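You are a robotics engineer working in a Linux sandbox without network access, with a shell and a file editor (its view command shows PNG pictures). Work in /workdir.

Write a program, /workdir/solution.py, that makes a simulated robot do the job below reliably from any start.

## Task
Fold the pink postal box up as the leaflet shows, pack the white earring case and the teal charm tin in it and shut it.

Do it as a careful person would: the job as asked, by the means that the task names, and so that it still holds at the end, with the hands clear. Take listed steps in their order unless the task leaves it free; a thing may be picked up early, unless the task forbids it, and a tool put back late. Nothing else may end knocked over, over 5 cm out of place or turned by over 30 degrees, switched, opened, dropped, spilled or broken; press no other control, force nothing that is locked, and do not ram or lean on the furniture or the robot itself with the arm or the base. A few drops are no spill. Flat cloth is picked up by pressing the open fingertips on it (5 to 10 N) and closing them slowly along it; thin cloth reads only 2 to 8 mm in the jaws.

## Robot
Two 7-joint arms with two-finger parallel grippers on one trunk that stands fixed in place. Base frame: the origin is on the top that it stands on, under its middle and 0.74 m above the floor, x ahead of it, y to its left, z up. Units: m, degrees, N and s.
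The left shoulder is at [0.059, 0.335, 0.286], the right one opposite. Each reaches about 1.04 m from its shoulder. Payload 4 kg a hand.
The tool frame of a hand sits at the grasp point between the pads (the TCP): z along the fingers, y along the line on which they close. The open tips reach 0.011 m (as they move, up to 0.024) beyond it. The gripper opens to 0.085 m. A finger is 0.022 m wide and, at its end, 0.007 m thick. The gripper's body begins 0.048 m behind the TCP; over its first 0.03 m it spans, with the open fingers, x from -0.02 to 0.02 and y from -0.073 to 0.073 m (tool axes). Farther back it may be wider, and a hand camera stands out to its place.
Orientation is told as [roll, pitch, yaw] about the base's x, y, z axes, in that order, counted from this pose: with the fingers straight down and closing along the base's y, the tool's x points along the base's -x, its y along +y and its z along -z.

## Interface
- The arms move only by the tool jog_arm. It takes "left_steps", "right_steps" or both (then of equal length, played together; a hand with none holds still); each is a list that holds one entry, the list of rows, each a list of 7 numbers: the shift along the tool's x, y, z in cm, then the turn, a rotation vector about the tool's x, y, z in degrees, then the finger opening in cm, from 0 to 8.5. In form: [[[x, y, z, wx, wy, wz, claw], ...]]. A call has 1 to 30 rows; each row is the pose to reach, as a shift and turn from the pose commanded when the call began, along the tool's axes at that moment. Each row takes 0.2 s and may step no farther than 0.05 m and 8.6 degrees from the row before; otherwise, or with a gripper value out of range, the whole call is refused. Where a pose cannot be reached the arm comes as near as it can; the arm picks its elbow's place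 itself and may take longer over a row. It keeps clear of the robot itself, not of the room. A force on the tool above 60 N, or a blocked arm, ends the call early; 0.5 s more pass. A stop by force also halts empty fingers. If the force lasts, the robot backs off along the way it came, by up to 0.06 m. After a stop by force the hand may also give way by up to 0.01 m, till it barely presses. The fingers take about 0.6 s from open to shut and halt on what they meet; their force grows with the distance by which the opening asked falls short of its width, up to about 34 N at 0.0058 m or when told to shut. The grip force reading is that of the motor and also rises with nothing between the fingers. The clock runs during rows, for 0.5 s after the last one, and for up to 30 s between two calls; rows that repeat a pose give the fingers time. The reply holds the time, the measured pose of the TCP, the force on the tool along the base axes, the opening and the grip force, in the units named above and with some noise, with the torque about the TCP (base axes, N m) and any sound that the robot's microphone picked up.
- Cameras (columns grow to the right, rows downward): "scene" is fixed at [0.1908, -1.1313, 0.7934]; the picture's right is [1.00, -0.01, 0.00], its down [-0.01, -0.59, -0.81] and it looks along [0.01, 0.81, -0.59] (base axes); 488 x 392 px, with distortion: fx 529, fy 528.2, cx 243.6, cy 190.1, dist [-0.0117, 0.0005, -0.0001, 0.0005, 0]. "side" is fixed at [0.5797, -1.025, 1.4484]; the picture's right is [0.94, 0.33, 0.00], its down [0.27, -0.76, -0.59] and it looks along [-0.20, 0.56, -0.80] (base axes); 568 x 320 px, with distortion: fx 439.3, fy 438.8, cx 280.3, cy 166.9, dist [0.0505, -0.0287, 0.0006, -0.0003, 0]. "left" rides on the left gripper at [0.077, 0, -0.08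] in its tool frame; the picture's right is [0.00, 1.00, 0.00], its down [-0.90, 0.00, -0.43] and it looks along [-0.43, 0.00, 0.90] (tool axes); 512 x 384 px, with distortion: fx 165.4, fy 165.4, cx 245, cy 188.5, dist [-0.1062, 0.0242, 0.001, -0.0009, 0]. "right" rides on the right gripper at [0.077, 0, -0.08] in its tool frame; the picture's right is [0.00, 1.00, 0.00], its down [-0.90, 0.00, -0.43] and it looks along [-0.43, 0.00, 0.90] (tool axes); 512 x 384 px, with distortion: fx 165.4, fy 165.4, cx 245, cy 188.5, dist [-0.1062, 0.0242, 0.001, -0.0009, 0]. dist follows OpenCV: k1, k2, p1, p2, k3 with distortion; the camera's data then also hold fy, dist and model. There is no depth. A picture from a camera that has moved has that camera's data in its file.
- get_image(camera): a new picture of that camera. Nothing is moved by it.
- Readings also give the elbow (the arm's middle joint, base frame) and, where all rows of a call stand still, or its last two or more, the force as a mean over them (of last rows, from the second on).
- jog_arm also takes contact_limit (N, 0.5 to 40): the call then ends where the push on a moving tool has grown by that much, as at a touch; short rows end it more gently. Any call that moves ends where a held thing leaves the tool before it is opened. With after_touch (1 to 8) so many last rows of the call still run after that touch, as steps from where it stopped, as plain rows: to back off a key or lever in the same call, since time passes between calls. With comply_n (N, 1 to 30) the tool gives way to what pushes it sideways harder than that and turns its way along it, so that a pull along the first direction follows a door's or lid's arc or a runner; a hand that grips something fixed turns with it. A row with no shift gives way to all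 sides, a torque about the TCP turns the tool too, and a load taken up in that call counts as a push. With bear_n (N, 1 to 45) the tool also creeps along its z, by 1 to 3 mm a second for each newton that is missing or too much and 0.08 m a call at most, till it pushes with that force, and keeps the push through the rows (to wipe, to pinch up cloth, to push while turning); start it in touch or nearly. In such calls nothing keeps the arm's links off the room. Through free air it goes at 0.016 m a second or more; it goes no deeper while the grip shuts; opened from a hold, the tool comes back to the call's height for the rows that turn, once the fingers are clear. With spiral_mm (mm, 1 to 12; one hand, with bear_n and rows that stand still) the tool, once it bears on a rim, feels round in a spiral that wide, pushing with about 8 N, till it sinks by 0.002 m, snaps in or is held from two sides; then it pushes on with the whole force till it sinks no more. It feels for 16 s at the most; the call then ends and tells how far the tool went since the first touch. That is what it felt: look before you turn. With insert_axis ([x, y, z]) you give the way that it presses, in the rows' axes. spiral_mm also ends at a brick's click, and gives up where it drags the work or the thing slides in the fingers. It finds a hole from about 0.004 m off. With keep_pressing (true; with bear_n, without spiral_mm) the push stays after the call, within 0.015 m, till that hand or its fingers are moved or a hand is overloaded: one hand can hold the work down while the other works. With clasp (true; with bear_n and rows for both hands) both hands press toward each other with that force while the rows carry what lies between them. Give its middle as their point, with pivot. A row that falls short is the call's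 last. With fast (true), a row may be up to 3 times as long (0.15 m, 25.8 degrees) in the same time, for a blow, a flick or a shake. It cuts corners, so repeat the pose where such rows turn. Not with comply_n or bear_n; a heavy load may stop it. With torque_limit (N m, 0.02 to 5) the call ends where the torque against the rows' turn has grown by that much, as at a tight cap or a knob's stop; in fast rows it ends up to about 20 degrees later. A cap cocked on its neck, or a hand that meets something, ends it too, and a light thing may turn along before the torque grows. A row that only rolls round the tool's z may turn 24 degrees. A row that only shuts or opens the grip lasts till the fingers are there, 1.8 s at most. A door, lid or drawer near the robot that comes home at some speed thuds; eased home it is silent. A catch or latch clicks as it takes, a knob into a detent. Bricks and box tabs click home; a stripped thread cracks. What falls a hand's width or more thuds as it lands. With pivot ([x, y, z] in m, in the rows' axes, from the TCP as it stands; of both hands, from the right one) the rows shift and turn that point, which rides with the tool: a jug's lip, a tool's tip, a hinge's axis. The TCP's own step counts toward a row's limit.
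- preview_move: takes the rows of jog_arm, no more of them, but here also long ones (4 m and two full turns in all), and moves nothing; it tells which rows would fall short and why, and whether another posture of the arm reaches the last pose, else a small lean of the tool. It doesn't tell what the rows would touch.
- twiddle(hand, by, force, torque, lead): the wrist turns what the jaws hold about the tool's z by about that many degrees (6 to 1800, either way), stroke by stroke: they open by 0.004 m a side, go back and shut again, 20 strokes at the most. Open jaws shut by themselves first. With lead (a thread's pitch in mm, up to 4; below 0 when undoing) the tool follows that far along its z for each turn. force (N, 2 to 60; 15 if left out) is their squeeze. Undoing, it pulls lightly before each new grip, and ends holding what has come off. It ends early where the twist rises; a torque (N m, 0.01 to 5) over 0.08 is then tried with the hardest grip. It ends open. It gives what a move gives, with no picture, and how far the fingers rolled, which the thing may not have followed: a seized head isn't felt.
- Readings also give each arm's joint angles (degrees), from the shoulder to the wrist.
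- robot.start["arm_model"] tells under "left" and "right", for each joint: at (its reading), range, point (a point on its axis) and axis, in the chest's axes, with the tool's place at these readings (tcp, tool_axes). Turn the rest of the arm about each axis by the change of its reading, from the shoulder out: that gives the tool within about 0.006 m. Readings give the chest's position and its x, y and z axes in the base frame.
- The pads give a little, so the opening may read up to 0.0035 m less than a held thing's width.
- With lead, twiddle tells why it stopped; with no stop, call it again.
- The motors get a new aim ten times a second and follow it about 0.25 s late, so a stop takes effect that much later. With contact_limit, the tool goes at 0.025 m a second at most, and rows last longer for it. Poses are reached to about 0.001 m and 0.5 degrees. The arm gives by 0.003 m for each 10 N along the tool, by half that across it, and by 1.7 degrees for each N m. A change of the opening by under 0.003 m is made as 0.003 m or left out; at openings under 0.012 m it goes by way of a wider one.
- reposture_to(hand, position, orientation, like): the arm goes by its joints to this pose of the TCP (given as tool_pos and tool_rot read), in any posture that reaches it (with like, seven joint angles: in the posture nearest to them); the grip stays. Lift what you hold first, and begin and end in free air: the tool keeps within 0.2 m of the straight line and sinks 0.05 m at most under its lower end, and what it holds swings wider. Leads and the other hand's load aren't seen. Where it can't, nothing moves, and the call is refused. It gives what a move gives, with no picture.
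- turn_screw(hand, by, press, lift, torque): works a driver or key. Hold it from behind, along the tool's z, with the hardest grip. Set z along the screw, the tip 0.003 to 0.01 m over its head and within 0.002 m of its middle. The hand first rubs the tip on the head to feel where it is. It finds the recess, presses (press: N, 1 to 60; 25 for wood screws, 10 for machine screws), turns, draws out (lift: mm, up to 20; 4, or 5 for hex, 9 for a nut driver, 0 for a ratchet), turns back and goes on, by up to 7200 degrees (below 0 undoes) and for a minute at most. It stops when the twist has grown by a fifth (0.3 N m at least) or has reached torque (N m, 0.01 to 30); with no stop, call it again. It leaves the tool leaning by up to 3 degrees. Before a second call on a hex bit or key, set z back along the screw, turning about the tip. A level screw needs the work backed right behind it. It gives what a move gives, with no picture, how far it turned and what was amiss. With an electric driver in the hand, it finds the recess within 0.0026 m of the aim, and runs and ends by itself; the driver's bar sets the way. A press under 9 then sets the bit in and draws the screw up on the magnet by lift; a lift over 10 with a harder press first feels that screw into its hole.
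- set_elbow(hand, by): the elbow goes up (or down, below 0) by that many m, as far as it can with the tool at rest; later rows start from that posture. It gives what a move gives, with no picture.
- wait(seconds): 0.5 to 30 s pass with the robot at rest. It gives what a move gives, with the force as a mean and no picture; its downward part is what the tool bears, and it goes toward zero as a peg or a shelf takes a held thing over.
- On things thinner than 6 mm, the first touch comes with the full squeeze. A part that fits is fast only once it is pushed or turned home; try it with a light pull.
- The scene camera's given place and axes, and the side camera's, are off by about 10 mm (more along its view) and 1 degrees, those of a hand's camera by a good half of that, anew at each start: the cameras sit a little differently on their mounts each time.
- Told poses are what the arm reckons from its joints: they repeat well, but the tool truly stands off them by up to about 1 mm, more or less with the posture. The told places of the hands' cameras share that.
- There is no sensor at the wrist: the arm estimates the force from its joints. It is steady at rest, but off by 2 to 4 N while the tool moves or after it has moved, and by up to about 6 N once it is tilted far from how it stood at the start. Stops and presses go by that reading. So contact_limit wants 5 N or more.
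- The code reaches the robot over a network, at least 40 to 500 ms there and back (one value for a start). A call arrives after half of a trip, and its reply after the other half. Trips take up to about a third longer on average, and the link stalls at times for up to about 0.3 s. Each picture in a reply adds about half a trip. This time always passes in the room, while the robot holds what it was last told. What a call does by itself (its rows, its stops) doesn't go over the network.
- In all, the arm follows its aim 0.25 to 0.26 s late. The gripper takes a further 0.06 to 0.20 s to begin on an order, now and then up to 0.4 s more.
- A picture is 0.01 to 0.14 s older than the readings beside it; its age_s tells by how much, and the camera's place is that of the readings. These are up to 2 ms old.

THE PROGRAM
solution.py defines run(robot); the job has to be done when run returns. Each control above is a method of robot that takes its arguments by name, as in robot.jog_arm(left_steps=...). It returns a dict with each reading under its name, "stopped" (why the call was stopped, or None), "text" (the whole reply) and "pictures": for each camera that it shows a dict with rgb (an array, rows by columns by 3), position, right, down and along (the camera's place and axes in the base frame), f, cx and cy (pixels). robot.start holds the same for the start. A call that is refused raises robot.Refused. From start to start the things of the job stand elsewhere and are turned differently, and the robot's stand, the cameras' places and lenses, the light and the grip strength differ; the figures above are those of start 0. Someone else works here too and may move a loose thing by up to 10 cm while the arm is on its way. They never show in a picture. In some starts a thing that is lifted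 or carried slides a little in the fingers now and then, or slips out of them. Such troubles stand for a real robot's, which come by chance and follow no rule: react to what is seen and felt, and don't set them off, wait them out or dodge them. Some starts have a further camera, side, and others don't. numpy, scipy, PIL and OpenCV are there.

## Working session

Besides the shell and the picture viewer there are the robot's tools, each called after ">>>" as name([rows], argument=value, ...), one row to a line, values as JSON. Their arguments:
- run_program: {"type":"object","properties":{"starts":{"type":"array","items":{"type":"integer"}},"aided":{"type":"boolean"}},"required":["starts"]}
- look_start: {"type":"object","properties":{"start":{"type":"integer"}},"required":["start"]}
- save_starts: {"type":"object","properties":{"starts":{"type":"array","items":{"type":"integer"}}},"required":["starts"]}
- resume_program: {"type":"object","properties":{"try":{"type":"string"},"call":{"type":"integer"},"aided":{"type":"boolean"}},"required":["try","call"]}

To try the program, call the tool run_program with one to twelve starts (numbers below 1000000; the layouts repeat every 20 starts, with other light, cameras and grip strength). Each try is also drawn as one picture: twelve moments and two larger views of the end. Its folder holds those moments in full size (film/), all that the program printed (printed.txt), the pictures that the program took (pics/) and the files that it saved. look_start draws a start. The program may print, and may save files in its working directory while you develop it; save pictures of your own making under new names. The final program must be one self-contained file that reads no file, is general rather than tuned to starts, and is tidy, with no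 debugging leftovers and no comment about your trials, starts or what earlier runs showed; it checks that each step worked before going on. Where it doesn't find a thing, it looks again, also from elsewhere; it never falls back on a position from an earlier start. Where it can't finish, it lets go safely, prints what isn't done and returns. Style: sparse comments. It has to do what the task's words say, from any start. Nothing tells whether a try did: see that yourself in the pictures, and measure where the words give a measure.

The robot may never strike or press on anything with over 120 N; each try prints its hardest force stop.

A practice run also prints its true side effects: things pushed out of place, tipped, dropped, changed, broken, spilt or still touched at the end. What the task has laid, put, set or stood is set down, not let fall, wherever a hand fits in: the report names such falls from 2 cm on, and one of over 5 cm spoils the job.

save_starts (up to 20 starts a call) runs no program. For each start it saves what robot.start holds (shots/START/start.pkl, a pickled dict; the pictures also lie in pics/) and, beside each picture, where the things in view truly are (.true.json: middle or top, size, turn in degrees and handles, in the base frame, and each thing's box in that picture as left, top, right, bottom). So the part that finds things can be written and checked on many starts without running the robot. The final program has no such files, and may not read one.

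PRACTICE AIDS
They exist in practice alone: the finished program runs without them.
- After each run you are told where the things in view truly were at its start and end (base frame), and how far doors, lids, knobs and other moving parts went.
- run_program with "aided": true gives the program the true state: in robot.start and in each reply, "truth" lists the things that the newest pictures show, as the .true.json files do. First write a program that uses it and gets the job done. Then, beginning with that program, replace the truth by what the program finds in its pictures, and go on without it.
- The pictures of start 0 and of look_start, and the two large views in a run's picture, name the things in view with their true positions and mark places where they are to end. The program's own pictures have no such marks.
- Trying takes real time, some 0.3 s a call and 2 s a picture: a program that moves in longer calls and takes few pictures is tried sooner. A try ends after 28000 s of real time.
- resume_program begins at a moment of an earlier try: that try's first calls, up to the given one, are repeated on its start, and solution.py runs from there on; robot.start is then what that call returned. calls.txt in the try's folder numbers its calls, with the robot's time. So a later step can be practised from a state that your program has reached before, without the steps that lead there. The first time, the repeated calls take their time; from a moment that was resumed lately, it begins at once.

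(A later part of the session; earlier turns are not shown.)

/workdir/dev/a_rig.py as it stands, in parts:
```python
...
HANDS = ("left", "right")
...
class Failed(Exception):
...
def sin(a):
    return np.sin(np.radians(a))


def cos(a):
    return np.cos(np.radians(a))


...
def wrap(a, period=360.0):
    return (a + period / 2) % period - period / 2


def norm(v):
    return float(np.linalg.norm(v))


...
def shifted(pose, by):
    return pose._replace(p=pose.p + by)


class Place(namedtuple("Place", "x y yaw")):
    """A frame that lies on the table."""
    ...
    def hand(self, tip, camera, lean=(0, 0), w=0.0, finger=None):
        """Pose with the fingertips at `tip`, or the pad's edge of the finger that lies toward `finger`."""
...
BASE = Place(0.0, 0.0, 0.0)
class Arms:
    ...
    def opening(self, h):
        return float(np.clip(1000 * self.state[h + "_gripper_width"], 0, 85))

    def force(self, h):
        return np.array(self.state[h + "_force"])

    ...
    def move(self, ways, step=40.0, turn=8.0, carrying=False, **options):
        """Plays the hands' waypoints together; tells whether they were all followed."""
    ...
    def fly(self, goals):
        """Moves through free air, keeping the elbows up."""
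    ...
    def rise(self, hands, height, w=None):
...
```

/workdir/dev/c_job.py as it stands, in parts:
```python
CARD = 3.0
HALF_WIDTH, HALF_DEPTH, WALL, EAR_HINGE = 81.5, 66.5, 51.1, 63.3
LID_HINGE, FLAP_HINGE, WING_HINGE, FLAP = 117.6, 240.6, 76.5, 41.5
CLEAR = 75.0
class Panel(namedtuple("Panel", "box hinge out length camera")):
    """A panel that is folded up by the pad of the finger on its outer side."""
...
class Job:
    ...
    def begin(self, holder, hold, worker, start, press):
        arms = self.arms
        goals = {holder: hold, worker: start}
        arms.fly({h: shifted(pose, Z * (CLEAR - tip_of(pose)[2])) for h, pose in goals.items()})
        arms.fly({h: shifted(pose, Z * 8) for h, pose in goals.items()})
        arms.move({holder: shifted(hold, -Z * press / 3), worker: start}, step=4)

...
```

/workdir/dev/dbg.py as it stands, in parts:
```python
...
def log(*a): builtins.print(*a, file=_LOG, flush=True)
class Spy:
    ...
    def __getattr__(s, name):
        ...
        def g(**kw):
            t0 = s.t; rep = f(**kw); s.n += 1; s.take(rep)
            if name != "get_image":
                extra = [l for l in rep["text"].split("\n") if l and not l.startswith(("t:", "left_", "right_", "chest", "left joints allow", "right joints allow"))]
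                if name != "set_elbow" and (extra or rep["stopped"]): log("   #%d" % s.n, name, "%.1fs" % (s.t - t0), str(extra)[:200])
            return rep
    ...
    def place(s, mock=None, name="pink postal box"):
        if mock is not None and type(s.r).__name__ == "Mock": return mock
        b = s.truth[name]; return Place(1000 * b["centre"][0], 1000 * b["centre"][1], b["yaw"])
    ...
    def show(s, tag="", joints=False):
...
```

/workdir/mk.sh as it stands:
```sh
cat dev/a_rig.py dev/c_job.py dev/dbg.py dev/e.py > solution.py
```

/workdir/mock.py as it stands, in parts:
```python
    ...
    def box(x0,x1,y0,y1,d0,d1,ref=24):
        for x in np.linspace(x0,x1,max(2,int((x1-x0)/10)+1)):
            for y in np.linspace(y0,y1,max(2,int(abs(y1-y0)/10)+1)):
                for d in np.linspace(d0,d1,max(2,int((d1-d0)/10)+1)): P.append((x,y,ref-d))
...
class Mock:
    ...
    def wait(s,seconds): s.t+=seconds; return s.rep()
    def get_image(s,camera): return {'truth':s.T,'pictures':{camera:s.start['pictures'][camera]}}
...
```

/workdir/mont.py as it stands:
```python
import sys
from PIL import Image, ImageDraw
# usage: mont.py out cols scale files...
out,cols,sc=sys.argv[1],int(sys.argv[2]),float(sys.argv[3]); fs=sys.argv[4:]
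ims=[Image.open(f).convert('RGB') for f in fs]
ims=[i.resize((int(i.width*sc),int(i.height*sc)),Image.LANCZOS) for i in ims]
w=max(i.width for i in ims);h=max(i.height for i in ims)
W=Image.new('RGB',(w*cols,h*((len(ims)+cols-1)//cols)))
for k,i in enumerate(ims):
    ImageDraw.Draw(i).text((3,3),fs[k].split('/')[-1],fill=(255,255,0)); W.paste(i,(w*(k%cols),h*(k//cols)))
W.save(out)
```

```bash
cd /workdir && cat runs/$(ls runs | tail -1)/log.txt; python3 mont.py v/m.png 2 1.2 runs/$(ls runs | tail -1)/pics/*left.png
```

```text
#5 hold t=277 201,1,2,-91 1 fw=90 iw=98 lbe=87 lfe=90 llw=82 ls=89 lf=85 rbe=88 rlw=82 rs=89 wt=81 F1,2,19 F-1,1,-0 [115.  25.  30. 139.  11.  14. -99.] [ 20.  49. -13.  92.  -3.  44. -28.]
#6 lift0 t=278 201,1,2,-91 1  F1,2,20 F4,0,0
#7 lift4 t=279 201,1,2,-91 1 l=1 F0,2,20 F4,-0,-1
#8 lift10 t=280 201,1,2,-91 1 l=5 F-0,2,21 F3,-0,-0
#9 lift18 t=282 201,1,2,-91 1 l=10 F0,2,20 F5,-1,0
#10 lift26 t=284 201,1,2,-91 1 l=14 F-0,2,20 F4,-1,0
#11 regrip t=285 201,1,2,-91  l=-1 lf=105 F-0,1,20 F2,-0,3
#12 up20 t=286 200,1,2,-91  l=2 lf=111 F0,1,20 F1,1,1
#13 up35 t=288 200,1,2,-91  l=0 lf=85 F0,1,20 F0,0,0
#14 up50 t=289 200,1,2,-91   F-0,0,20 F0,0,1
#15 90 t=292 201,1,2,-91   F-0,0,20 F1,1,-0
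#17 lid20 t=293 201,1,2,-91   F0,0,20 F1,0,1
#18 lid35 t=294 201,0,2,-91   F0,0,20 F0,1,-0
#19 lid50 t=295 201,0,2,-91   F0,0,20 F-0,1,0
#20 lid58 t=296 201,0,2,-91   F0,0,20 F0,1,-0
#21 lid64 t=297 201,0,2,-91   F-0,0,20 F-0,-0,0
#23 lid68 t=298 201,0,2,-91   F0,0,19 F1,0,0
#24 lid72 t=298 201,0,2,-91   F-0,0,20 F0,0,-0
#25 lid76 t=299 201,0,2,-91   F0,0,20 F0,0,1
#27 lid80 t=300 201,0,2,-91   F0,0,20 F0,0,0
#28 lid85 t=301 201,0,2,-91   F0,0,20 F1,-0,-0
#29 lid90 t=302 201,0,2,-91   F0,0,20 F0,0,-0
#30 press t=302 201,0,2,-91   F0,0,20 F-0,0,-0
#33 end t=307 201,1,2,-91   F-0,-1,1 F-1,-1,-0
```

```bash
cd /workdir && cat >> dev/c_job.py <<'E'

    def rim_holder(self):
        return self.box.hand([-30, -68, 55], 90, (-5, -15))

    def raise_back(self):
        arms, h = self.arms, "right"
        lid = Panel(self.box, (0, LID_HINGE), Y, FLAP_HINGE - LID_HINGE + CARD / 2, 0).finger
        both = Panel(self.box, (0, HALF_DEPTH), Y, 173, 0).finger
        self.begin("left", self.rim_holder(), h, lid(0, 2, -10, 8, 60), 28)
        arms.move({h: [lid(a, 1, 7, 8, 60) for a in range(0, 36, 7)]}, step=7)
        self.note("lift")
        arms.move({h: [lid(30, 3, -6, 15, 60), lid(14, 6, -6, 25, 40), lid(12, 14, -4, 32, 30)]})
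        self.note("regrip")
        arms.move({h: [both(a, 14, 0, 32, 20, a / 9) for a in range(16, 107, 10)]})
        arms.wait(3)
        self.note("held")
        arms.move({h: [both(a, 14, 0, 32, 20, 8) for a in range(96, 45, -10)]})
        self.note("rel")
        arms.rise(["left"], CLEAR)
        arms.rise([h], 200)

    def pack(self, h, item, width, x):
        arms = self.arms
        camera = min(range(0, 360, 180), key=lambda c: abs(wrap(item.yaw + c + 90))) + 90
        arms.fly({h: item.hand([0, 0, 95], camera, w=78)})
        arms.move({h: [item.hand([0, 0, 14], camera, w=width)._replace(w=w) for w in (78, width - 8, width - 8, width - 8)]}, step=20)
        self.note("grip %.1f" % arms.opening(h))
        arms.rise([h], 95)
        spot = self.box.hand([x, 2, 8.5], 180, w=width)._replace(w=width - 8)
        arms.fly({h: shifted(spot, Z * 87)})
        arms.move({h: [shifted(spot, Z * 10), shifted(spot, Z * 4), spot]}, step=20)
        self.note("down %.1f" % arms.opening(h))
        arms.move({h: [spot._replace(w=width + 8)] * 2})
        self.note("open")
        arms.rise([h], 95)

    def shut(self):
        arms, h, x = self.arms, "right", 35
        both = Panel(self.box, (x, HALF_DEPTH), Y, 182, 0).finger

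        def on_lid(angle, gap=0.0):
            along, outer = np.array([0, -sin(angle), cos(angle)]), np.array([0, cos(angle), sin(angle)])
            tip = np.array([x, HALF_DEPTH, WALL + CARD / 2]) + 105 * along + outer * (gap + 5 + 5 * cos(angle))
            return self.box.hand(tip, 0, (12, 32 - angle / 5))

        start = both(42, 20, 0, 32, 0, 8)
        arms.rise([h], 200)
        arms.fly({h: shifted(start, Z * 90), "left": shifted(self.rim_holder(), Z * 30)})
        arms.fly({h: start, "left": shifted(self.rim_holder(), Z * 8)})
        arms.move({"left": shifted(self.rim_holder(), -Z * 9)}, step=4)
        arms.move({h: [both(a, 22, 0, 32, 0, 10) for a in range(50, 101, 10)] + [on_lid(25), on_lid(40)]}, step=30)
        self.note("40")
        for a in (50, 58, 64, 68, 72, 76, 80, 85, 90):
            arms.move({h: on_lid(a)}, step=15)
            self.note("lid%d" % a)
            if a in (64, 76): arms.robot.get_image(camera="left")
            if norm(arms.force(h)) > 22: raise Failed("jam")
        arms.move({h: on_lid(90, -4)}, step=3)
        self.note("press")
        arms.rise(HANDS, 110)
E
cat > dev/e.py <<'E'

def run(robot):
    S = Spy(robot); J = Job(S); A = J.arms; J.note = S.show; G = Place(200, 0, -90)
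    S.get_image(camera="scene"); B = J.box = S.place(G); h = "right"
    try:
        A.fly({h: B.hand([60, 200, 75], 0), "left": B.hand([-60, 0, 100], 90)})
        J.raise_back()
        A.fly({h: BASE.hand([250, -110, 200], 0), "left": BASE.hand([330, 200, 220], 0)})
        A.fly({h: BASE.hand([200, 0, 95], 0), "left": BASE.hand([500, 330, 220], 0)})
        S.get_image(camera="right"); J.box = S.place(G)
        J.pack(h, S.place(None, "white earring case"), 52, 33)
        J.pack(h, S.place(None, "teal charm tin"), 54, -33)
        S.get_image(camera="right"); J.box = S.place(G)
        A.fly({h: BASE.hand([230, -60, 200], -90), "left": BASE.hand([260, 150, 150], 0)})
        J.shut()
        A.wait(3); S.get_image(camera="left"); S.show("end")
    except Failed as e: log("FAILED", e)
E
sh mk.sh; python3 mock.py 12
```

```text
   #2 jog_arm 2.7s ['wall=-117']
#9 regrip t=16 213,51,2,87   F0,0,0 F0,0,0
   #10 jog_arm 2.7s ['hands=9']
#50 lid80 t=76 213,51,2,87   F0,0,0 F0,0,0
   #51 jog_arm 0.9s ['hands=12']
#51 lid85 t=77 213,51,2,87   F0,0,0 F0,0,0
   #52 jog_arm 0.9s ['hands=8']
#52 lid90 t=78 213,51,2,87   F0,0,0 F0,0,0
   #53 jog_arm 1.1s ['hands=9']
#53 press t=79 213,51,2,87   F0,0,0 F0,0,0
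   #54 jog_arm 1.3s ['hands=8']
t 83.60000000000038
```

```bash
cd /workdir && sed -i 's/both = Panel(self.box, (0, HALF_DEPTH), Y, 173, 0)/both = Panel(self.box, (20, HALF_DEPTH), Y, 173, 0)/; s/arms, h, x = self.arms, "right", 35/arms, h, x = self.arms, "right", 40/' dev/c_job.py && sh mk.sh
```

```text
(no output)
```

>>> resume_program(try="031_start12", call=145, aided=true)

```text
start 12: the program ran to its end; ended at 308 s after 23 calls; force stops 0; side effects: none; picture: runs/033_start12/film.png
truly, at the start (base frame, m): pink postal box middle [0.213, 0.051, 0.002], turned 87.0 degrees; white earring case middle [0.225, 0.277, 0.017], turned 68.0 degrees; pink postal box inside top [0.211, 0.051, 0.003], turned 87.0 degrees; teal charm tin middle [0.306, 0.243, 0.017], turned 68.0 degrees; pink postal box inner wall middle [0.362, 0.044, 0.002], turned to -0.0 degrees (shut 90.0, open 0.0); pink postal box wall top middle [0.334, 0.046, 0.002], turned to -0.0 degrees (shut 90.0, open 0.0); pink postal box front wall middle [0.305, 0.047, 0.002], turned to -0.0 degrees (shut 90.0, open 0.0); pink postal box left front ear middle [0.3, -0.06, 0.002], turned to -0.0 degrees (shut 90.0, open 0.0); pink postal box right front ear middle [0.31, 0.154, 0.002], turned to -0.0 degrees (shut 90.0, open 0.0); pink postal box left side middle [0.208, -0.056, 0.002], turned to -0.0 degrees (shut 90.0, open 0.0); pink postal box right side middle [0.218, 0.158, 0.002], turned to -0.0 degrees (shut 90.0, open 0.0); order board middle [0.267, 0.26, 0.006], turned 68.0 degrees; pink postal box back wall middle [0.121, 0.055, 0.002], turned to -0.0 degrees (shut 90.0, open 0.0); pink postal box left back ear middle [0.116, -0.052, 0.002], turned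 to 0.0 degrees (shut 90.0, open 0.0); pink postal box right back ear middle [0.126, 0.162, 0.002], turned to 0.0 degrees (shut 90.0, open 0.0)
truly, at the end (base frame, m): pink postal box middle [0.197, -0.006, 0.002], turned -97.0 degrees; white earring case middle [0.225, 0.277, 0.017], turned 68.0 degrees; pink postal box inside top [0.198, -0.007, 0.003], turned -97.0 degrees; teal charm tin middle [0.306, 0.243, 0.017], turned 68.0 degrees; order board middle [0.267, 0.26, 0.006], turned 68.0 degrees; pink postal box left side middle [0.207, 0.075, 0.027], turned to 88.8 degrees (shut 90.0, open 0.0); pink postal box left back ear middle [0.267, 0.039, 0.028], turned to 87.0 degrees (shut 90.0, open 0.0); pink postal box left lid wing middle [0.366, 0.053, 0.053], turned to 81.8 degrees (shut 90.0, open 0.0); pink postal box wall top middle [0.134, 0.002, 0.053], turned to 81.5 degrees (shut 90.0, open 0.0); pink postal box inner wall middle [0.137, 0.001, 0.028], turned to 97.6 degrees (shut 90.0, open 0.0); pink postal box front wall middle [0.13, 0.002, 0.027], turned to 89.5 degrees (shut 90.0, open 0.0); pink postal box back wall middle [0.288, -0.018, 0.002], turned to -0.4 degrees (shut 90.0, open 0.0); pink postal box lid middle [0.364, -0.027, 0.036], turned to 34.6 degrees (shut 90.0, open 0.0); pink postal box right back ear middle [0.254, -0.067, 0.028], turned to 88.3 degrees (shut 90.0, open 0.0); pink postal box lid flap middle [0.413, -0.034, 0.092], turned to 57.5 degrees (shut 90.0, open 0.0); pink postal box right side middle [0.186, -0.088, 0.027], turned to 88.8 degrees (shut 90.0, open 0.0)
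truly, parts that move: pink postal box inner wall turns from 90 (shut) to 0 (open) degrees: -0 at the start, -0 to 97.8 on the way, 97.6 at the end; pink postal box wall top turns from 90 (shut) to 0 (open) degrees: -0 at the start, -0 to 81.5 on the way, 81.5 at the end; pink postal box front wall turns from 90 (shut) to 0 (open) degrees: -0 at the start, -0 to 89.5 on the way, 89.5 at the end; pink postal box left front ear turns from 90 (shut) to 0 (open) degrees: -0 at the start, -0 to 89.6 on the way, 89.6 at the end; pink postal box right front ear turns from 90 (shut) to 0 (open) degrees: -0 at the start, -0 to -0 on the way, -0 at the end; pink postal box left side turns from 90 (shut) to 0 (open) degrees: -0 at the start, -0 to 88.9 on the way, 88.8 at the end; pink postal box right side turns from 90 (shut) to 0 (open) degrees: -0 at the start, -0 to 88.8 on the way, 88.8 at the end; pink postal box back wall turns from 90 (shut) to 0 (open) degrees: -0 at the start, -1.7 to 6.3 on the way, -0.4 at the end
```

```bash
cd /workdir && cat runs/$(ls runs | tail -1)/log.txt; python3 mont.py v/m.png 2 1.2 runs/$(ls runs | tail -1)/pics/*left.png
```

```text
#6 lift t=281 201,1,2,-91  bw=6 fw=90 iw=98 lbe=87 lfe=90 llw=82 ls=89 l=26 lf=85 rlw=82 rs=89 wt=81 F-0,3,23 F6,-1,2
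#7 regrip t=282 201,1,2,-91  bw=-2 l=1 lf=101 F-1,3,22 F1,1,2
   #8 jog_arm 3.1s ['stopped in row 10 (right hand): the held thing left the tool; the commanded pose is now the measured one']
#10 held t=290 196,-8,2,-97  bw=-0 l=35 rbe=88 F-2,0,25 F-0,0,-0
#11 rel t=292 196,-8,2,-97  lf=58 F-2,0,25 F0,1,-1
   #18 jog_arm 2.6s ['right hand out of reach, approached as far as the arm can: row 6 (row 6: the arm would meet the other arm; short by 0.022 m and 2.0 degrees)']
   #19 jog_arm 0.7s ['right hand out of reach, approached as far as the arm can: row 1 (row 1: the arm would meet the other arm; short by 0.02 m and 2.0 degrees)']
   #20 jog_arm 0.8s ['right hand out of reach, approached as far as the arm can: row 1 (row 1: the arm would meet the other arm; short by 0.022 m and 2.0 degrees)']
   #21 jog_arm 0.7s ['right hand out of reach, approached as far as the arm can: row 1 (row 1: the arm would meet the other arm; short by 0.022 m and 2.0 degrees)']
   #22 jog_arm 0.8s ['right hand out of reach, approached as far as the arm can: row 1 (row 1: the arm would meet the other arm; short by 0.022 m and 2.0 degrees)']
   #23 jog_arm 0.7s ['right hand out of reach, approached as far as the arm can: row 1 (row 1: the arm would meet the other arm; short by 0.022 m and 2.0 degrees)']
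FAILED a hand could not get to its placeTraceback (most recent call last):
  File "/workdir/mont.py", line 5, in <module>
    ims=[Image.open(f).convert('RGB') for f in fs]
         ~~~~~~~~~~^^^
    fp = builtins.open(filename, "rb")
FileNotFoundError: [Errno 2] No such file or directory: 'runs/033_start12/pics/*left.png'
```

```bash
cd /workdir && python3 - <<'E'
s=open('dev/c_job.py').read()
s=s.replace("[lid(a, 1, 7, 8, 60) for a in range(0, 36, 7)]}, step=7)","[lid(a, 1, 8, 8 + a / 5, 60) for a in range(0, 61, 10)]}, step=10)")
s=s.replace("[lid(30, 3, -6, 15, 60), lid(14, 6, -6, 25, 40), lid(12, 14, -4, 32, 30)]","[lid(52, 3, -6, 22, 60), lid(30, 3, -8, 25, 60), lid(9, 6, -8, 30, 40), lid(9, 14, -2, 32, 30)]")
a=s.index("    def pack("); b=s.index("    def shut(")
s=s[:a]+'''    def pack(self, h, item, width, x, lean):
        arms = self.arms

        def grip(place, tip, camera, w=width - 8):
            return place.hand(tip, camera, (lean * cos(camera), lean * sin(camera)), width)._replace(w=w)

        arms.fly({h: grip(item, [0, 0, 95], -90, 78)})
        arms.move({h: [grip(item, [0, 0, 15], -90, 78)] + [grip(item, [0, 0, 15], -90)] * 3}, step=20)
        self.note("grip %.1f" % arms.opening(h))
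        arms.rise([h], 95)
        arms.fly({h: grip(self.box, [x, 2, 95], 0)})
        arms.move({h: [grip(self.box, [x, 2, z], 0) for z in (20, 14, 9.5)]}, step=20)
        self.note("down %.1f" % arms.opening(h))
        arms.move({h: [grip(self.box, [x, 2, 10], 0, width + 8)] * 2})
        self.note("open")
        arms.rise([h], 95)

'''+s[b:]
open('dev/c_job.py','w').write(s)
s=open('dev/e.py').read()
s=s.replace('''        A.fly({h: BASE.hand([250, -110, 200], 0), "left": BASE.hand([330, 200, 220], 0)})
        A.fly({h: BASE.hand([200, 0, 95], 0), "left": BASE.hand([500, 330, 220], 0)})
        S.get_image(camera="right")''','''        A.fly({h: BASE.hand([400, -330, 200], -30), "left": BASE.hand([180, 60, 120], 0)})
        S.get_image(camera="left")''')
s=s.replace('J.pack(h, S.place(None, "white earring case"), 52, 33)','J.pack("left", S.place(None, "white earring case"), 52, -33, 16)').replace('J.pack(h, S.place(None, "teal charm tin"), 54, -33)','J.pack("left", S.place(None, "teal charm tin"), 54, 33, 0)')
s=s.replace('''S.get_image(camera="right"); J.box = S.place(G)
        A.fly({h: BASE.hand([230, -60, 200], -90), "left": BASE.hand([260, 150, 150], 0)})''','''S.get_image(camera="left"); J.box = S.place(G)
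        A.fly({"left": BASE.hand([180, 60, 120], 0)})''')
open('dev/e.py','w').write(s)
E
sh mk.sh; python3 mock.py 12
```

```text
   #2 jog_arm 2.7s ['wall=-117']
#47 lid80 t=71 213,51,2,87   F0,0,0 F0,0,0
   #48 jog_arm 0.9s ['hands=15']
#48 lid85 t=72 213,51,2,87   F0,0,0 F0,0,0
   #49 jog_arm 0.9s ['hands=12']
#49 lid90 t=73 213,51,2,87   F0,0,0 F0,0,0
   #50 jog_arm 1.1s ['hands=13']
#50 press t=74 213,51,2,87   F0,0,0 F0,0,0
   #51 jog_arm 1.3s ['hands=13']
t 78.10000000000032
```

>>> resume_program(try="031_start12", call=145, aided=true)

```text
start 12: the program ran to its end; ended at 349 s after 50 calls; force stops 0; side effects: none; picture: runs/034_start12/film.png
truly, at the start (base frame, m): pink postal box middle [0.213, 0.051, 0.002], turned 87.0 degrees; white earring case middle [0.225, 0.277, 0.017], turned 68.0 degrees; pink postal box inside top [0.211, 0.051, 0.003], turned 87.0 degrees; teal charm tin middle [0.306, 0.243, 0.017], turned 68.0 degrees; pink postal box inner wall middle [0.362, 0.044, 0.002], turned to -0.0 degrees (shut 90.0, open 0.0); pink postal box wall top middle [0.334, 0.046, 0.002], turned to -0.0 degrees (shut 90.0, open 0.0); pink postal box front wall middle [0.305, 0.047, 0.002], turned to -0.0 degrees (shut 90.0, open 0.0); pink postal box left front ear middle [0.3, -0.06, 0.002], turned to -0.0 degrees (shut 90.0, open 0.0); pink postal box right front ear middle [0.31, 0.154, 0.002], turned to -0.0 degrees (shut 90.0, open 0.0); pink postal box left side middle [0.208, -0.056, 0.002], turned to -0.0 degrees (shut 90.0, open 0.0); pink postal box right side middle [0.218, 0.158, 0.002], turned to -0.0 degrees (shut 90.0, open 0.0); order board middle [0.267, 0.26, 0.006], turned 68.0 degrees; pink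 postal box back wall middle [0.121, 0.055, 0.002], turned to -0.0 degrees (shut 90.0, open 0.0); pink postal box left back ear middle [0.116, -0.052, 0.002], turned to 0.0 degrees (shut 90.0, open 0.0); pink postal box right back ear middle [0.126, 0.162, 0.002], turned to 0.0 degrees (shut 90.0, open 0.0)
truly, at the end (base frame, m): pink postal box middle [0.194, -0.001, 0.002], turned -93.0 degrees; white earring case middle [0.199, 0.033, 0.012], turned -4.0 degrees; pink postal box inside top [0.195, -0.002, 0.003], turned -93.0 degrees; teal charm tin middle [0.195, -0.035, 0.012], turned -4.0 degrees; pink postal box wall top middle [0.13, 0.002, 0.053], turned to 81.6 degrees (shut 90.0, open 0.0); pink postal box inner wall middle [0.134, 0.002, 0.028], turned to 97.5 degrees (shut 90.0, open 0.0); pink postal box front wall middle [0.127, 0.002, 0.027], turned to 89.5 degrees (shut 90.0, open 0.0); pink postal box right side middle [0.189, -0.083, 0.027], turned to 88.8 degrees (shut 90.0, open 0.0); pink postal box left side middle [0.198, 0.08, 0.027], turned to 88.8 degrees (shut 90.0, open 0.0); pink postal box right back ear middle [0.255, -0.058, 0.028], turned to 88.3 degrees (shut 90.0, open 0.0); pink postal box left back ear middle [0.261, 0.048, 0.028], turned to 86.9 degrees (shut 90.0, open 0.0); pink postal box back wall middle [0.283, -0.006, 0.014], turned to 28.5 degrees (shut 90.0, open 0.0); pink postal box right lid wing middle [0.331, -0.089, 0.086], turned to 81.5 degrees (shut 90.0, open 0.0); pink postal box lid middle [0.347, -0.01, 0.071], turned to 17.9 degrees (shut 90.0, open 0.0); pink postal box left lid wing middle [0.34, 0.07, 0.086], turned to 81.8 degrees (shut 90.0, open 0.0); pink postal box lid flap middle [0.402, -0.013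, 0.132], turned to 8.0 degrees (shut 90.0, open 0.0)
truly, parts that move: pink postal box inner wall turns from 90 (shut) to 0 (open) degrees: -0 at the start, -0 to 97.8 on the way, 97.5 at the end; pink postal box wall top turns from 90 (shut) to 0 (open) degrees: -0 at the start, -0 to 81.6 on the way, 81.6 at the end; pink postal box front wall turns from 90 (shut) to 0 (open) degrees: -0 at the start, -0 to 89.7 on the way, 89.5 at the end; pink postal box left front ear turns from 90 (shut) to 0 (open) degrees: -0 at the start, -0 to 89.6 on the way, 89.6 at the end; pink postal box right front ear turns from 90 (shut) to 0 (open) degrees: -0 at the start, -0 to -0 on the way, -0 at the end; pink postal box left side turns from 90 (shut) to 0 (open) degrees: -0 at the start, -0 to 88.9 on the way, 88.8 at the end; pink postal box right side turns from 90 (shut) to 0 (open) degrees: -0 at the start, -0 to 88.8 on the way, 88.8 at the end; pink postal box back wall turns from 90 (shut) to 0 (open) degrees: -0 at the start, -1 to 77.7 on the way, 28.5 at the end
```

```bash
cd /workdir && cat runs/$(ls runs | tail -1)/log.txt; python3 mont.py v/m.png 3 1 runs/$(ls runs | tail -1)/pics/*left.png
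```

```text
#6 lift t=282 200,1,2,-91 1 bw=12 fw=90 iw=98 lfe=90 llw=82 ls=89 l=45 lf=85 rbe=88 rlw=82 rs=89 wt=81 F-2,3,22 F1,0,0
#7 regrip t=284 200,1,2,-91  bw=-1 lbe=87 l=11 lf=82 F-1,3,23 F1,1,0
#9 held t=290 199,-3,2,-93  bw=78 lbe=89 l=39 lf=-46 F-1,2,23 F1,0,1
#10 rel t=292 199,-3,2,-93  bw=36 lbe=87 l=19 lf=-8 F-0,2,23 F-1,0,0
#16 grip 51.2 t=303 199,-2,2,-93  bw=35 lf=-2 F0,-2,0 F-1,0,-1
#19 down 51.2 t=308 199,-2,1,-93   F0,-0,3 F-1,1,-1
#20 open t=309 199,-2,2,-93   F-1,-1,2 F-1,0,-1
#23 grip 53.9 t=316 199,-2,2,-93   F-1,-1,1 F-1,1,-1
#26 down 53.9 t=322 199,-2,1,-93   F-1,-0,4 F-0,1,-1
#27 open t=324 199,-2,2,-93   F-0,0,1 F-0,1,-1
#35 40 t=336 194,-1,2,-93  bw=28 F-1,5,25 F0,0,1
#36 lid50 t=337 194,-1,2,-93   F-1,4,25 F-0,0,0
#37 lid58 t=338 194,-1,2,-93   F-1,4,25 F-1,1,-0
#38 lid64 t=339 194,-1,2,-93   F-1,4,25 F0,1,0
#40 lid68 t=340 194,-1,2,-93   F-1,4,25 F-0,0,0
#41 lid72 t=341 194,-1,2,-93   F-1,4,25 F-1,0,0
#42 lid76 t=341 194,-1,2,-93   F-1,4,25 F-1,0,0
#44 lid80 t=342 194,-1,2,-93   F-1,4,25 F-0,0,1
#45 lid85 t=343 194,-1,2,-93   F-1,4,25 F-0,-0,0
#46 lid90 t=344 194,-1,2,-93   F-1,4,25 F0,-1,1
#47 press t=345 194,-1,2,-93   F-1,4,25 F0,-1,0
#50 end t=349 194,-1,2,-93   F-1,-0,-1 F-1,-0,-1
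```

```bash
cd /workdir && python3 - <<'E'
s=open('dev/c_job.py').read()
a=s.index("        arms.move({h: [lid(52, 3"); b=s.index('        self.note("rel")\n        arms.rise(["left"], CLEAR)')
s=s[:a]+'''        arms.move({h: [lid(50, 3, -6, 20, 60), lid(25, 3, -10, 20, 60), lid(25, -50, -10, 20, 60), lid(25, -50, -25, 30, 0),
                       lid(8, 0, -25, 32, 0), lid(8, 12, -8, 32, 0)]}, step=25)
        self.note("regrip")
        arms.move({h: [both(a, 18, -8 * cos(a), 32, 0, a / 9) for a in range(14, 105, 10)]})
        arms.wait(3)
        self.note("held")
        arms.move({h: [both(a, 18, -8 * cos(a), 32, 0, 8) for a in range(96, 45, -10)]})
'''+s[b:]
open('dev/c_job.py','w').write(s)
E
sh mk.sh; python3 mock.py 12 | grep '^   #'
```

```text
   #2 jog_arm 2.7s ['wall=-117']
   #48 jog_arm 0.9s ['hands=15']
   #49 jog_arm 0.9s ['hands=12']
   #50 jog_arm 1.1s ['hands=13']
   #51 jog_arm 1.3s ['hands=13']
```

>>> resume_program(try="031_start12", call=145, aided=true)

```text
start 12: the program ran to its end; ended at 338 s after 38 calls; force stops 1, the hardest at 73 N; side effects: pb box front is still touched; pb box lid is still touched; picture: runs/035_start12/film.png
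truly, at the start (base frame, m): pink postal box middle [0.213, 0.051, 0.002], turned 87.0 degrees; white earring case middle [0.225, 0.277, 0.017], turned 68.0 degrees; pink postal box inside top [0.211, 0.051, 0.003], turned 87.0 degrees; teal charm tin middle [0.306, 0.243, 0.017], turned 68.0 degrees; pink postal box inner wall middle [0.362, 0.044, 0.002], turned to -0.0 degrees (shut 90.0, open 0.0); pink postal box wall top middle [0.334, 0.046, 0.002], turned to -0.0 degrees (shut 90.0, open 0.0); pink postal box front wall middle [0.305, 0.047, 0.002], turned to -0.0 degrees (shut 90.0, open 0.0); pink postal box left front ear middle [0.3, -0.06, 0.002], turned to -0.0 degrees (shut 90.0, open 0.0); pink postal box right front ear middle [0.31, 0.154, 0.002], turned to -0.0 degrees (shut 90.0, open 0.0); pink postal box left side middle [0.208, -0.056, 0.002], turned to -0.0 degrees (shut 90.0, open 0.0); pink postal box right side middle [0.218, 0.158, 0.002], turned to -0.0 degrees (shut 90.0, open 0.0); order board middle [0.267, 0.26, 0.006], turned 68.0 degrees; pink postal box back wall middle [0.121, 0.055, 0.002], turned to -0.0 degrees (shut 90.0, open 0.0); pink postal box left back ear middle [0.116, -0.052, 0.002], turned to 0.0 degrees (shut 90.0, open 0.0); pink postal box right back ear middle [0.126, 0.162, 0.002], turned to 0.0 degrees (shut 90.0, open 0.0)
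truly, at the end (base frame, m): pink postal box middle [0.127, 0.022, 0.002], turned -106.0 degrees; white earring case middle [0.138, 0.052, 0.012], turned -16.0 degrees; pink postal box inside top [0.129, 0.022, 0.003], turned -106.0 degrees; teal charm tin middle [0.125, -0.013, 0.011], turned -21.0 degrees; pink postal box wall top middle [0.067, 0.039, 0.053], turned to 81.4 degrees (shut 90.0, open 0.0); pink postal box lid flap middle [0.16, 0.013, 0.139], turned to 85.3 degrees (shut 90.0, open 0.0); pink postal box inner wall middle [0.07, 0.039, 0.028], turned to 97.7 degrees (shut 90.0, open 0.0); pink postal box front wall middle [0.063, 0.04, 0.027], turned to 90.5 degrees (shut 90.0, open 0.0); pink postal box lid middle [0.204, 0.001, 0.09], turned to 74.5 degrees (shut 90.0, open 0.0); pink postal box right lid wing middle [0.165, -0.071, 0.085], turned to 81.1 degrees (shut 90.0, open 0.0); pink postal box left side middle [0.15, 0.101, 0.027], turned to 88.7 degrees (shut 90.0, open 0.0); pink postal box right side middle [0.105, -0.057, 0.027], turned to 88.7 degrees (shut 90.0, open 0.0); pink postal box left lid wing middle [0.208, 0.083, 0.085], turned to 81.2 degrees (shut 90.0, open 0.0); pink postal box left back ear middle [0.204, 0.056, 0.028], turned to 86.6 degrees (shut 90.0, open 0.0); pink postal box right back ear middle [0.175, -0.047, 0.028], turned to 87.8 degrees (shut 90.0, open 0.0); pink postal box back wall middle [0.21, -0.001, 0.018], turned to 40.2 degrees (shut 90.0, open 0.0)
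truly, parts that move: pink postal box inner wall turns from 90 (shut) to 0 (open) degrees: -0 at the start, -0 to 97.8 on the way, 97.7 at the end; pink postal box wall top turns from 90 (shut) to 0 (open) degrees: -0 at the start, -0 to 81.5 on the way, 81.4 at the end; pink postal box front wall turns from 90 (shut) to 0 (open) degrees: -0 at the start, -0 to 90.6 on the way, 90.5 at the end; pink postal box left front ear turns from 90 (shut) to 0 (open) degrees: -0 at the start, -0 to 90.9 on the way, 90.8 at the end; pink postal box right front ear turns from 90 (shut) to 0 (open) degrees: -0 at the start, -0 to -0 on the way, -0 at the end; pink postal box left side turns from 90 (shut) to 0 (open) degrees: -0 at the start, -0 to 88.9 on the way, 88.7 at the end; pink postal box right side turns from 90 (shut) to 0 (open) degrees: -0 at the start, -0 to 88.8 on the way, 88.7 at the end; pink postal box back wall turns from 90 (shut) to 0 (open) degrees: -0 at the start, -0.6 to 40.2 on the way, 40.2 at the end
```

```bash
cd /workdir && cat runs/$(ls runs | tail -1)/log.txt; python3 mont.py v/m.png 3 1 runs/$(ls runs | tail -1)/pics/*left.png
```

```text
#6 lift t=282 200,1,2,-91  bw=7 fw=90 iw=98 lfe=90 llw=82 ls=89 l=52 lf=85 rbe=88 rlw=82 rs=89 wt=81 F-2,3,22 F1,0,0
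#7 regrip t=285 200,1,2,-91  bw=-0 lbe=87 l=22 F-1,3,22 F-0,-0,1
#9 held t=291 199,-1,5,-91 3 lfe=91 l=66 F-7,4,21 F10,-4,12
#10 rel t=293 199,-1,2,-91  bw=9 l=49 F-2,4,22 F2,-2,2
#16 grip 51.2 t=303 188,2,2,-92  bw=16 lfe=90 l=34 F-0,-1,0 F-0,0,-1
#19 down 51.2 t=309 188,2,1,-92   F-0,-1,-0 F-0,0,-1
#20 open t=310 188,2,2,-92   F-0,-1,-0 F-0,0,-1
#23 grip 53.9 t=317 188,2,2,-92   F-1,-1,0 F-0,0,-1
#26 down 53.6 t=322 188,2,1,-92   F-0,-1,2 F-0,0,-1
#27 open t=323 188,2,2,-92   F-1,-1,1 F-0,0,-1
#36 40 t=336 171,4,2,-96 1 lfe=91 l=68 F-10,6,32 F24,-15,32
   #37 jog_arm 0.9s ['stops so far: 1, the hardest at 73 N', 'stopped in row 2 (right hand): the force on the tool passed its limit at 73 N (the readings are from after the stop); the commanded pose is now the measured o
#37 lid50 t=336 155,12,2,-102  lfe=90 l=71 F-0,0,1 F0,1,1
   #38 jog_arm 1.4s ['stops so far: 1, the hardest at 73 N']
#38 lid58 t=338 127,22,2,-106  lfe=91 l=74 F-0,0,1 F18,-5,24
FAILED jam
```

```bash
cd /workdir && python3 - <<'E'
s=open('dev/c_job.py').read()
a=s.index("    def raise_back("); b=s.index("    def pack(")
s=s[:a]+'''    def on_lid(self, x, wall, lid, radius, gap):
        angle = wall + lid
        return np.array([x, HALF_DEPTH + WALL * cos(wall) + radius * cos(angle) + gap * sin(angle),
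                         CARD / 2 + WALL * sin(wall) + radius * sin(angle) - gap * cos(angle)])

    def raise_back(self):
        arms, h = self.arms, "right"
        at = Panel(self.box, (0, LID_HINGE), Y, FLAP_HINGE - LID_HINGE + CARD / 2, 0).finger

        def push(wall, lid):
            return self.box.hand(self.on_lid(wall / 4, wall, lid, 88, 1.5), 0, (wall / 12, 32), 70, Y)

        self.begin("left", self.rim_holder(), h, at(0, 2, -10, 8, 70), 28)
        arms.move({h: [at(a, 1, 8, 8 + a / 4, 70) for a in range(0, 61, 10)]}, step=10)
        self.note("lift")
        arms.move({h: [at(60, 3, 0, 32, 70), push(5, 55)]}, step=15)
        self.note("under")
        for wall in (25, 45, 65, 85):
            arms.move({h: [push(w, max(40, 56 - w / 3)) for w in (wall - 10, wall)]}, step=20)
            self.note("wall%d" % wall)
        arms.wait(3)
        arms.move({h: [push(w, 30) for w in range(85, 24, -15)]})
        self.note("rel")
        arms.rise(["left"], CLEAR)
        arms.rise([h], 220)

'''+s[b:]
a=s.index("    def shut(")
s=s[:a]+'''    def shut(self):
        arms, h = self.arms, "right"

        def push(wall, lid, gap=0.0):
            return self.box.hand(self.on_lid(25, wall, lid, 50 + lid / 4, gap + 5), 0, (12, 36 - lid / 5))

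        arms.rise([h], 200)
        arms.fly({h: shifted(push(25, 25), Z * 130), "left": shifted(self.rim_holder(), Z * 30)})
        arms.fly({h: push(25, 25), "left": shifted(self.rim_holder(), Z * 8)})
        arms.move({"left": shifted(self.rim_holder(), -Z * 9)}, step=4)
        self.note("start")
        arms.move({h: [push(w, 38) for w in range(30, 91, 10)]}, step=20)
        self.note("38")
        for a in (50, 58, 64, 68, 72, 76, 80, 85, 90):
            arms.move({h: push(90, a)}, step=6)
            self.note("lid%d" % a)
            if a in (68, 76): arms.robot.get_image(camera="left")
            if norm(arms.force(h)) > 22: raise Failed("jam")
        arms.move({h: push(90, 90, -4)}, step=3)
        self.note("press")
        arms.move({h: push(90, 90, -8)}, step=3)
        self.note("press")
        arms.rise(HANDS, 110)
'''
open('dev/c_job.py','w').write(s)
s=open('dev/e.py').read()
s=s.replace("        J.raise_back()","        S.get_image(camera='left'); J.raise_back()")
open('dev/e.py','w').write(s)
E
sh mk.sh; python3 mock.py 12 | grep '^   #'
```

```text
   #2 jog_arm 2.7s ['wall=-117']
   #14 jog_arm 1.5s ['hands=13']
   #16 jog_arm 1.7s ['hands=14']
   #53 jog_arm 1.1s ['hands=15']
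   #54 jog_arm 1.1s ['hands=13']
   #55 jog_arm 1.1s ['hands=12']
   #56 jog_arm 1.3s ['hands=12']
```

>>> resume_program(try="031_start12", call=145, aided=true)

```text
start 12: the program ran to its end; ended at 355 s after 56 calls; force stops 1, the hardest at 62 N; side effects: none; picture: runs/036_start12/film.png
truly, at the start (base frame, m): pink postal box middle [0.213, 0.051, 0.002], turned 87.0 degrees; white earring case middle [0.225, 0.277, 0.017], turned 68.0 degrees; pink postal box inside top [0.211, 0.051, 0.003], turned 87.0 degrees; teal charm tin middle [0.306, 0.243, 0.017], turned 68.0 degrees; pink postal box inner wall middle [0.362, 0.044, 0.002], turned to -0.0 degrees (shut 90.0, open 0.0); pink postal box wall top middle [0.334, 0.046, 0.002], turned to -0.0 degrees (shut 90.0, open 0.0); pink postal box front wall middle [0.305, 0.047, 0.002], turned to -0.0 degrees (shut 90.0, open 0.0); pink postal box left front ear middle [0.3, -0.06, 0.002], turned to -0.0 degrees (shut 90.0, open 0.0); pink postal box right front ear middle [0.31, 0.154, 0.002], turned to -0.0 degrees (shut 90.0, open 0.0); pink postal box left side middle [0.208, -0.056, 0.002], turned to -0.0 degrees (shut 90.0, open 0.0); pink postal box right side middle [0.218, 0.158, 0.002], turned to -0.0 degrees (shut 90.0, open 0.0); order board middle [0.267, 0.26, 0.006], turned 68.0 degrees; pink postal box back wall middle [0.121, 0.055, 0.002], turned to -0.0 degrees (shut 90.0, open 0.0); pink postal box left back ear middle [0.116, -0.052, 0.002], turned to 0.0 degrees (shut 90.0, open 0.0); pink postal box right back ear middle [0.126, 0.162, 0.002], turned to 0.0 degrees (shut 90.0, open 0.0)
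truly, at the end (base frame, m): pink postal box middle [0.12, 0.013, 0.002], turned -95.0 degrees; white earring case middle [0.126, 0.047, 0.012], turned -5.0 degrees; pink postal box inside top [0.122, 0.013, 0.003], turned -95.0 degrees; teal charm tin middle [0.126, -0.021, 0.012], turned -6.0 degrees; pink postal box right lid wing middle [0.261, -0.079, 0.074], turned to 81.6 degrees (shut 90.0, open 0.0); pink postal box wall top middle [0.057, 0.018, 0.053], turned to 81.4 degrees (shut 90.0, open 0.0); pink postal box right back ear middle [0.18, -0.046, 0.028], turned to 88.1 degrees (shut 90.0, open 0.0); pink postal box lid middle [0.279, -0.001, 0.058], turned to 30.1 degrees (shut 90.0, open 0.0); pink postal box lid flap middle [0.309, -0.003, 0.118], turned to 85.0 degrees (shut 90.0, open 0.0); pink postal box left side middle [0.127, 0.095, 0.027], turned to 88.8 degrees (shut 90.0, open 0.0); pink postal box inner wall middle [0.061, 0.018, 0.028], turned to 97.7 degrees (shut 90.0, open 0.0); pink postal box left back ear middle [0.189, 0.061, 0.028], turned to 86.7 degrees (shut 90.0, open 0.0); pink postal box front wall middle [0.054, 0.019, 0.027], turned to 89.5 degrees (shut 90.0, open 0.0); pink postal box back wall middle [0.211, 0.005, 0.008], turned to 15.0 degrees (shut 90.0, open 0.0); pink postal box right side middle [0.113, -0.069, 0.027], turned to 88.8 degrees (shut 90.0, open 0.0); pink postal box left lid wing middle [0.275, 0.079, 0.074], turned to 81.8 degrees (shut 90.0, open 0.0)
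truly, parts that move: pink postal box inner wall turns from 90 (shut) to 0 (open) degrees: -0 at the start, -0 to 97.8 on the way, 97.7 at the end; pink postal box wall top turns from 90 (shut) to 0 (open) degrees: -0 at the start, -0 to 81.4 on the way, 81.4 at the end; pink postal box front wall turns from 90 (shut) to 0 (open) degrees: -0 at the start, -0 to 90.5 on the way, 89.5 at the end; pink postal box left front ear turns from 90 (shut) to 0 (open) degrees: -0 at the start, -0 to 90.7 on the way, 89.6 at the end; pink postal box right front ear turns from 90 (shut) to 0 (open) degrees: -0 at the start, -0 to -0 on the way, -0 at the end; pink postal box left side turns from 90 (shut) to 0 (open) degrees: -0 at the start, -0 to 88.9 on the way, 88.8 at the end; pink postal box right side turns from 90 (shut) to 0 (open) degrees: -0 at the start, -0 to 88.8 on the way, 88.8 at the end; pink postal box back wall turns from 90 (shut) to 0 (open) degrees: -0 at the start, -0.7 to 60 on the way, 15 at the end
```

```bash
cd /workdir && cat runs/$(ls runs | tail -1)/log.txt; python3 mont.py v/m.png 3 1 runs/$(ls runs | tail -1)/pics/*left.png
```

```text
#7 lift t=283 200,1,2,-91 1 bw=11 fw=90 iw=98 lbe=87 lfe=90 llw=82 ls=89 l=46 lf=85 rbe=88 rlw=82 wt=81 F-2,3,23 F1,-0,1
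#8 under t=284 200,1,3,-91 1 l=44 F-3,3,22 F2,1,1
#9 wall25 t=285 200,0,5,-91 3 bw=22 lfe=91 l=45 F-5,3,22 F0,1,-0
#10 wall45 t=286 200,0,5,-91 3 bw=38 F-4,3,22 F2,1,-0
#11 wall65 t=287 200,0,4,-91 2 bw=60 rs=89 F-2,3,22 F2,1,1
#12 wall85 t=288 200,0,3,-91 1 lbe=89 lfe=90 l=43 F-2,3,22 F1,1,0
#14 rel t=294 200,-1,2,-91  bw=40 lbe=87 l=21 F-1,2,22 F-0,1,-1
#20 grip 51.2 t=303 200,0,2,-91   F-0,-1,4 F-0,-1,-1
#23 down 51.2 t=308 200,0,1,-91   F-0,-3,4 F-0,-1,-1
#24 open t=310 200,0,2,-91   F-0,-3,1 F-0,-1,-1
#27 grip 53.9 t=318 200,0,2,-91   F-1,-2,1 F-0,-0,-1
#31 down 53.9 t=325 200,0,1,-91   F0,-0,1 F-0,-0,-1
#32 open t=326 200,0,2,-91   F-1,-0,0 F-0,-0,-1
#39 start t=337 123,13,14,-94 11 bw=18 l=15 lf=88 F-0,-0,1 F0,0,1
#40 38 t=339 117,13,9,-96 7 bw=6 l=83 lf=138 F-0,-0,1 F7,4,50
   #41 jog_arm 1.2s ['stops so far: 1, the hardest at 62 N', 'stopped in row 3 (right hand): the force on the tool passed its limit at 62 N (the readings are from after the stop); the commanded pose is now the measured o
#41 lid50 t=340 120,13,2,-95  bw=16 l=37 lf=86 F-0,-0,1 F1,-0,1
   #42 jog_arm 1.9s ['stops so far: 1, the hardest at 62 N']
#42 lid58 t=342 120,13,2,-95  bw=13 l=32 F-0,-0,1 F-0,0,1
   #43 jog_arm 1.0s ['stops so far: 1, the hardest at 62 N']
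#43 lid64 t=343 120,13,2,-95  lf=85 F-0,-0,1 F-0,-0,0
   #44 jog_arm 0.7s ['stops so far: 1, the hardest at 62 N']
#44 lid68 t=344 120,13,2,-95  l=31 F-0,-0,1 F1,-1,1
   #46 jog_arm 0.8s ['stops so far: 1, the hardest at 62 N']
#46 lid72 t=344 120,13,2,-95   F-0,-0,1 F0,-1,0
   #47 jog_arm 0.8s ['stops so far: 1, the hardest at 62 N']
#47 lid76 t=345 120,13,2,-95  bw=15 F-0,-0,1 F0,0,-0
   #49 jog_arm 0.8s ['stops so far: 1, the hardest at 62 N']
#49 lid80 t=346 120,13,2,-95   F-0,0,1 F-1,0,1
   #50 jog_arm 1.0s ['stops so far: 1, the hardest at 62 N']
#50 lid85 t=347 120,13,2,-95   F-0,0,1 F0,1,1
   #51 jog_arm 0.9s ['stops so far: 1, the hardest at 62 N']
#51 lid90 t=348 120,13,2,-95   F-0,-0,1 F-0,1,0
   #52 jog_arm 1.0s ['stops so far: 1, the hardest at 62 N']
#52 press t=349 120,13,2,-95   F-0,0,1 F-0,0,1
   #53 jog_arm 0.9s ['stops so far: 1, the hardest at 62 N']
#53 press t=350 120,13,2,-95   F-0,0,1 F-0,0,1
   #54 jog_arm 1.3s ['stops so far: 1, the hardest at 62 N']
   #55 wait 3.6s ['stops so far: 1, the hardest at 62 N']
#56 end t=355 120,13,2,-95   F-0,-0,-0 F-1,1,-0
```

```bash
cd /workdir && python3 - <<'E'
s=open('dev/c_job.py').read()
s=s.replace('''        def push(wall, lid, gap=0.0):
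            return self.box.hand(self.on_lid(25, wall, lid, 50 + lid / 4, gap + 5), 0, (12, 36 - lid / 5))
''','''        def push(wall, lid, gap=0.0, radius=50):
            return self.box.hand(self.on_lid(25, wall, lid, radius + lid / 4, gap + 5), 0, (12, 36 - lid / 5))
''')
s=s.replace('''        arms.fly({h: shifted(push(25, 25), Z * 130), "left": shifted(self.rim_holder(), Z * 30)})
        arms.fly({h: push(25, 25), "left": shifted(self.rim_holder(), Z * 8)})''','''        arms.fly({h: push(40, 20, 50, 190), "left": shifted(self.rim_holder(), Z * 30)})
        arms.fly({h: push(40, 20, 50), "left": shifted(self.rim_holder(), Z * 8)})''')
s=s.replace("for w in range(30, 91, 10)]}, step=20)","for w in range(40, 91, 10)]}, step=20)")
open('dev/c_job.py','w').write(s)
s=open('dev/dbg.py').read()
s=s.replace('"chest", "left joints','"chest", "stops so far", "left joints')
open('dev/dbg.py','w').write(s)
E
cp dev/e.py dev/e36.py; cat > dev/e.py <<'E'

def run(robot):
    S = Spy(robot); J = Job(S); A = J.arms; J.note = S.show; G = Place(200, 0, -90)
    S.get_image(camera="left"); B = J.box = S.place(G); h = "right"
    try:
        A.fly({"left": BASE.hand([180, 60, 120], 0)})
        J.shut()
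        A.wait(3); S.get_image(camera="left"); S.show("end")
    except Failed as e: log("FAILED", e)
E
sh mk.sh
```

```text
(no output)
```

>>> resume_program(try="036_start12", call=179, aided=true)

```text
start 12: the program ran to its end; ended at 352 s after 23 calls; force stops 0; side effects: pb box lid is still touched; picture: runs/037_start12/film.png
truly, at the start (base frame, m): pink postal box middle [0.213, 0.051, 0.002], turned 87.0 degrees; white earring case middle [0.225, 0.277, 0.017], turned 68.0 degrees; pink postal box inside top [0.211, 0.051, 0.003], turned 87.0 degrees; teal charm tin middle [0.306, 0.243, 0.017], turned 68.0 degrees; pink postal box inner wall middle [0.362, 0.044, 0.002], turned to -0.0 degrees (shut 90.0, open 0.0); pink postal box wall top middle [0.334, 0.046, 0.002], turned to -0.0 degrees (shut 90.0, open 0.0); pink postal box front wall middle [0.305, 0.047, 0.002], turned to -0.0 degrees (shut 90.0, open 0.0); pink postal box left front ear middle [0.3, -0.06, 0.002], turned to -0.0 degrees (shut 90.0, open 0.0); pink postal box right front ear middle [0.31, 0.154, 0.002], turned to -0.0 degrees (shut 90.0, open 0.0); pink postal box left side middle [0.208, -0.056, 0.002], turned to -0.0 degrees (shut 90.0, open 0.0); pink postal box right side middle [0.218, 0.158, 0.002], turned to -0.0 degrees (shut 90.0, open 0.0); order board middle [0.267, 0.26, 0.006], turned 68.0 degrees; pink postal box back wall middle [0.121, 0.055, 0.002], turned to -0.0 degrees (shut 90.0, open 0.0); pink postal box left back ear middle [0.116, -0.052, 0.002], turned to 0.0 degrees (shut 90.0, open 0.0); pink postal box right back ear middle [0.126, 0.162, 0.002], turned to 0.0 degrees (shut 90.0, open 0.0)
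truly, at the end (base frame, m): pink postal box middle [0.2, -0.001, 0.002], turned -91.0 degrees; white earring case middle [0.202, 0.034, 0.012], turned -2.0 degrees; pink postal box inside top [0.202, -0.001, 0.003], turned -91.0 degrees; teal charm tin middle [0.201, -0.034, 0.012], turned -7.0 degrees; pink postal box lid flap middle [0.158, 0.0, 0.104], turned to 85.4 degrees (shut 90.0, open 0.0); pink postal box lid middle [0.222, -0.001, 0.086], turned to 63.2 degrees (shut 90.0, open 0.0); pink postal box right lid wing middle [0.207, -0.079, 0.072], turned to 87.5 degrees (shut 90.0, open 0.0); pink postal box wall top middle [0.137, 0.001, 0.053], turned to 81.4 degrees (shut 90.0, open 0.0); pink postal box inner wall middle [0.14, 0.001, 0.028], turned to 97.7 degrees (shut 90.0, open 0.0); pink postal box front wall middle [0.133, 0.001, 0.027], turned to 89.5 degrees (shut 90.0, open 0.0); pink postal box left lid wing middle [0.211, 0.077, 0.072], turned to 87.5 degrees (shut 90.0, open 0.0); pink postal box right side middle [0.198, -0.083, 0.027], turned to 89.5 degrees (shut 90.0, open 0.0); pink postal box right back ear middle [0.262, -0.056, 0.027], turned to 89.1 degrees (shut 90.0, open 0.0); pink postal box back wall middle [0.27, -0.003, 0.027], turned to 83.0 degrees (shut 90.0, open 0.0); pink postal box left side middle [0.202, 0.081, 0.027], turned to 89.5 degrees (shut 90.0, open 0.0); pink postal box left back ear middle [0.265, 0.051, 0.027], turned to 89.1 degrees (shut 90.0, open 0.0)
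truly, parts that move: pink postal box inner wall turns from 90 (shut) to 0 (open) degrees: -0 at the start, -0 to 97.8 on the way, 97.7 at the end; pink postal box wall top turns from 90 (shut) to 0 (open) degrees: -0 at the start, -0 to 81.4 on the way, 81.4 at the end; pink postal box front wall turns from 90 (shut) to 0 (open) degrees: -0 at the start, -0 to 90.5 on the way, 89.5 at the end; pink postal box left front ear turns from 90 (shut) to 0 (open) degrees: -0 at the start, -0 to 90.7 on the way, 89.6 at the end; pink postal box right front ear turns from 90 (shut) to 0 (open) degrees: -0 at the start, -0 to -0 on the way, -0 at the end; pink postal box left side turns from 90 (shut) to 0 (open) degrees: -0 at the start, -0 to 89.5 on the way, 89.5 at the end; pink postal box right side turns from 90 (shut) to 0 (open) degrees: -0 at the start, -0 to 89.5 on the way, 89.5 at the end; pink postal box back wall turns from 90 (shut) to 0 (open) degrees: -0 at the start, -0.7 to 90.5 on the way, 83 at the end
```

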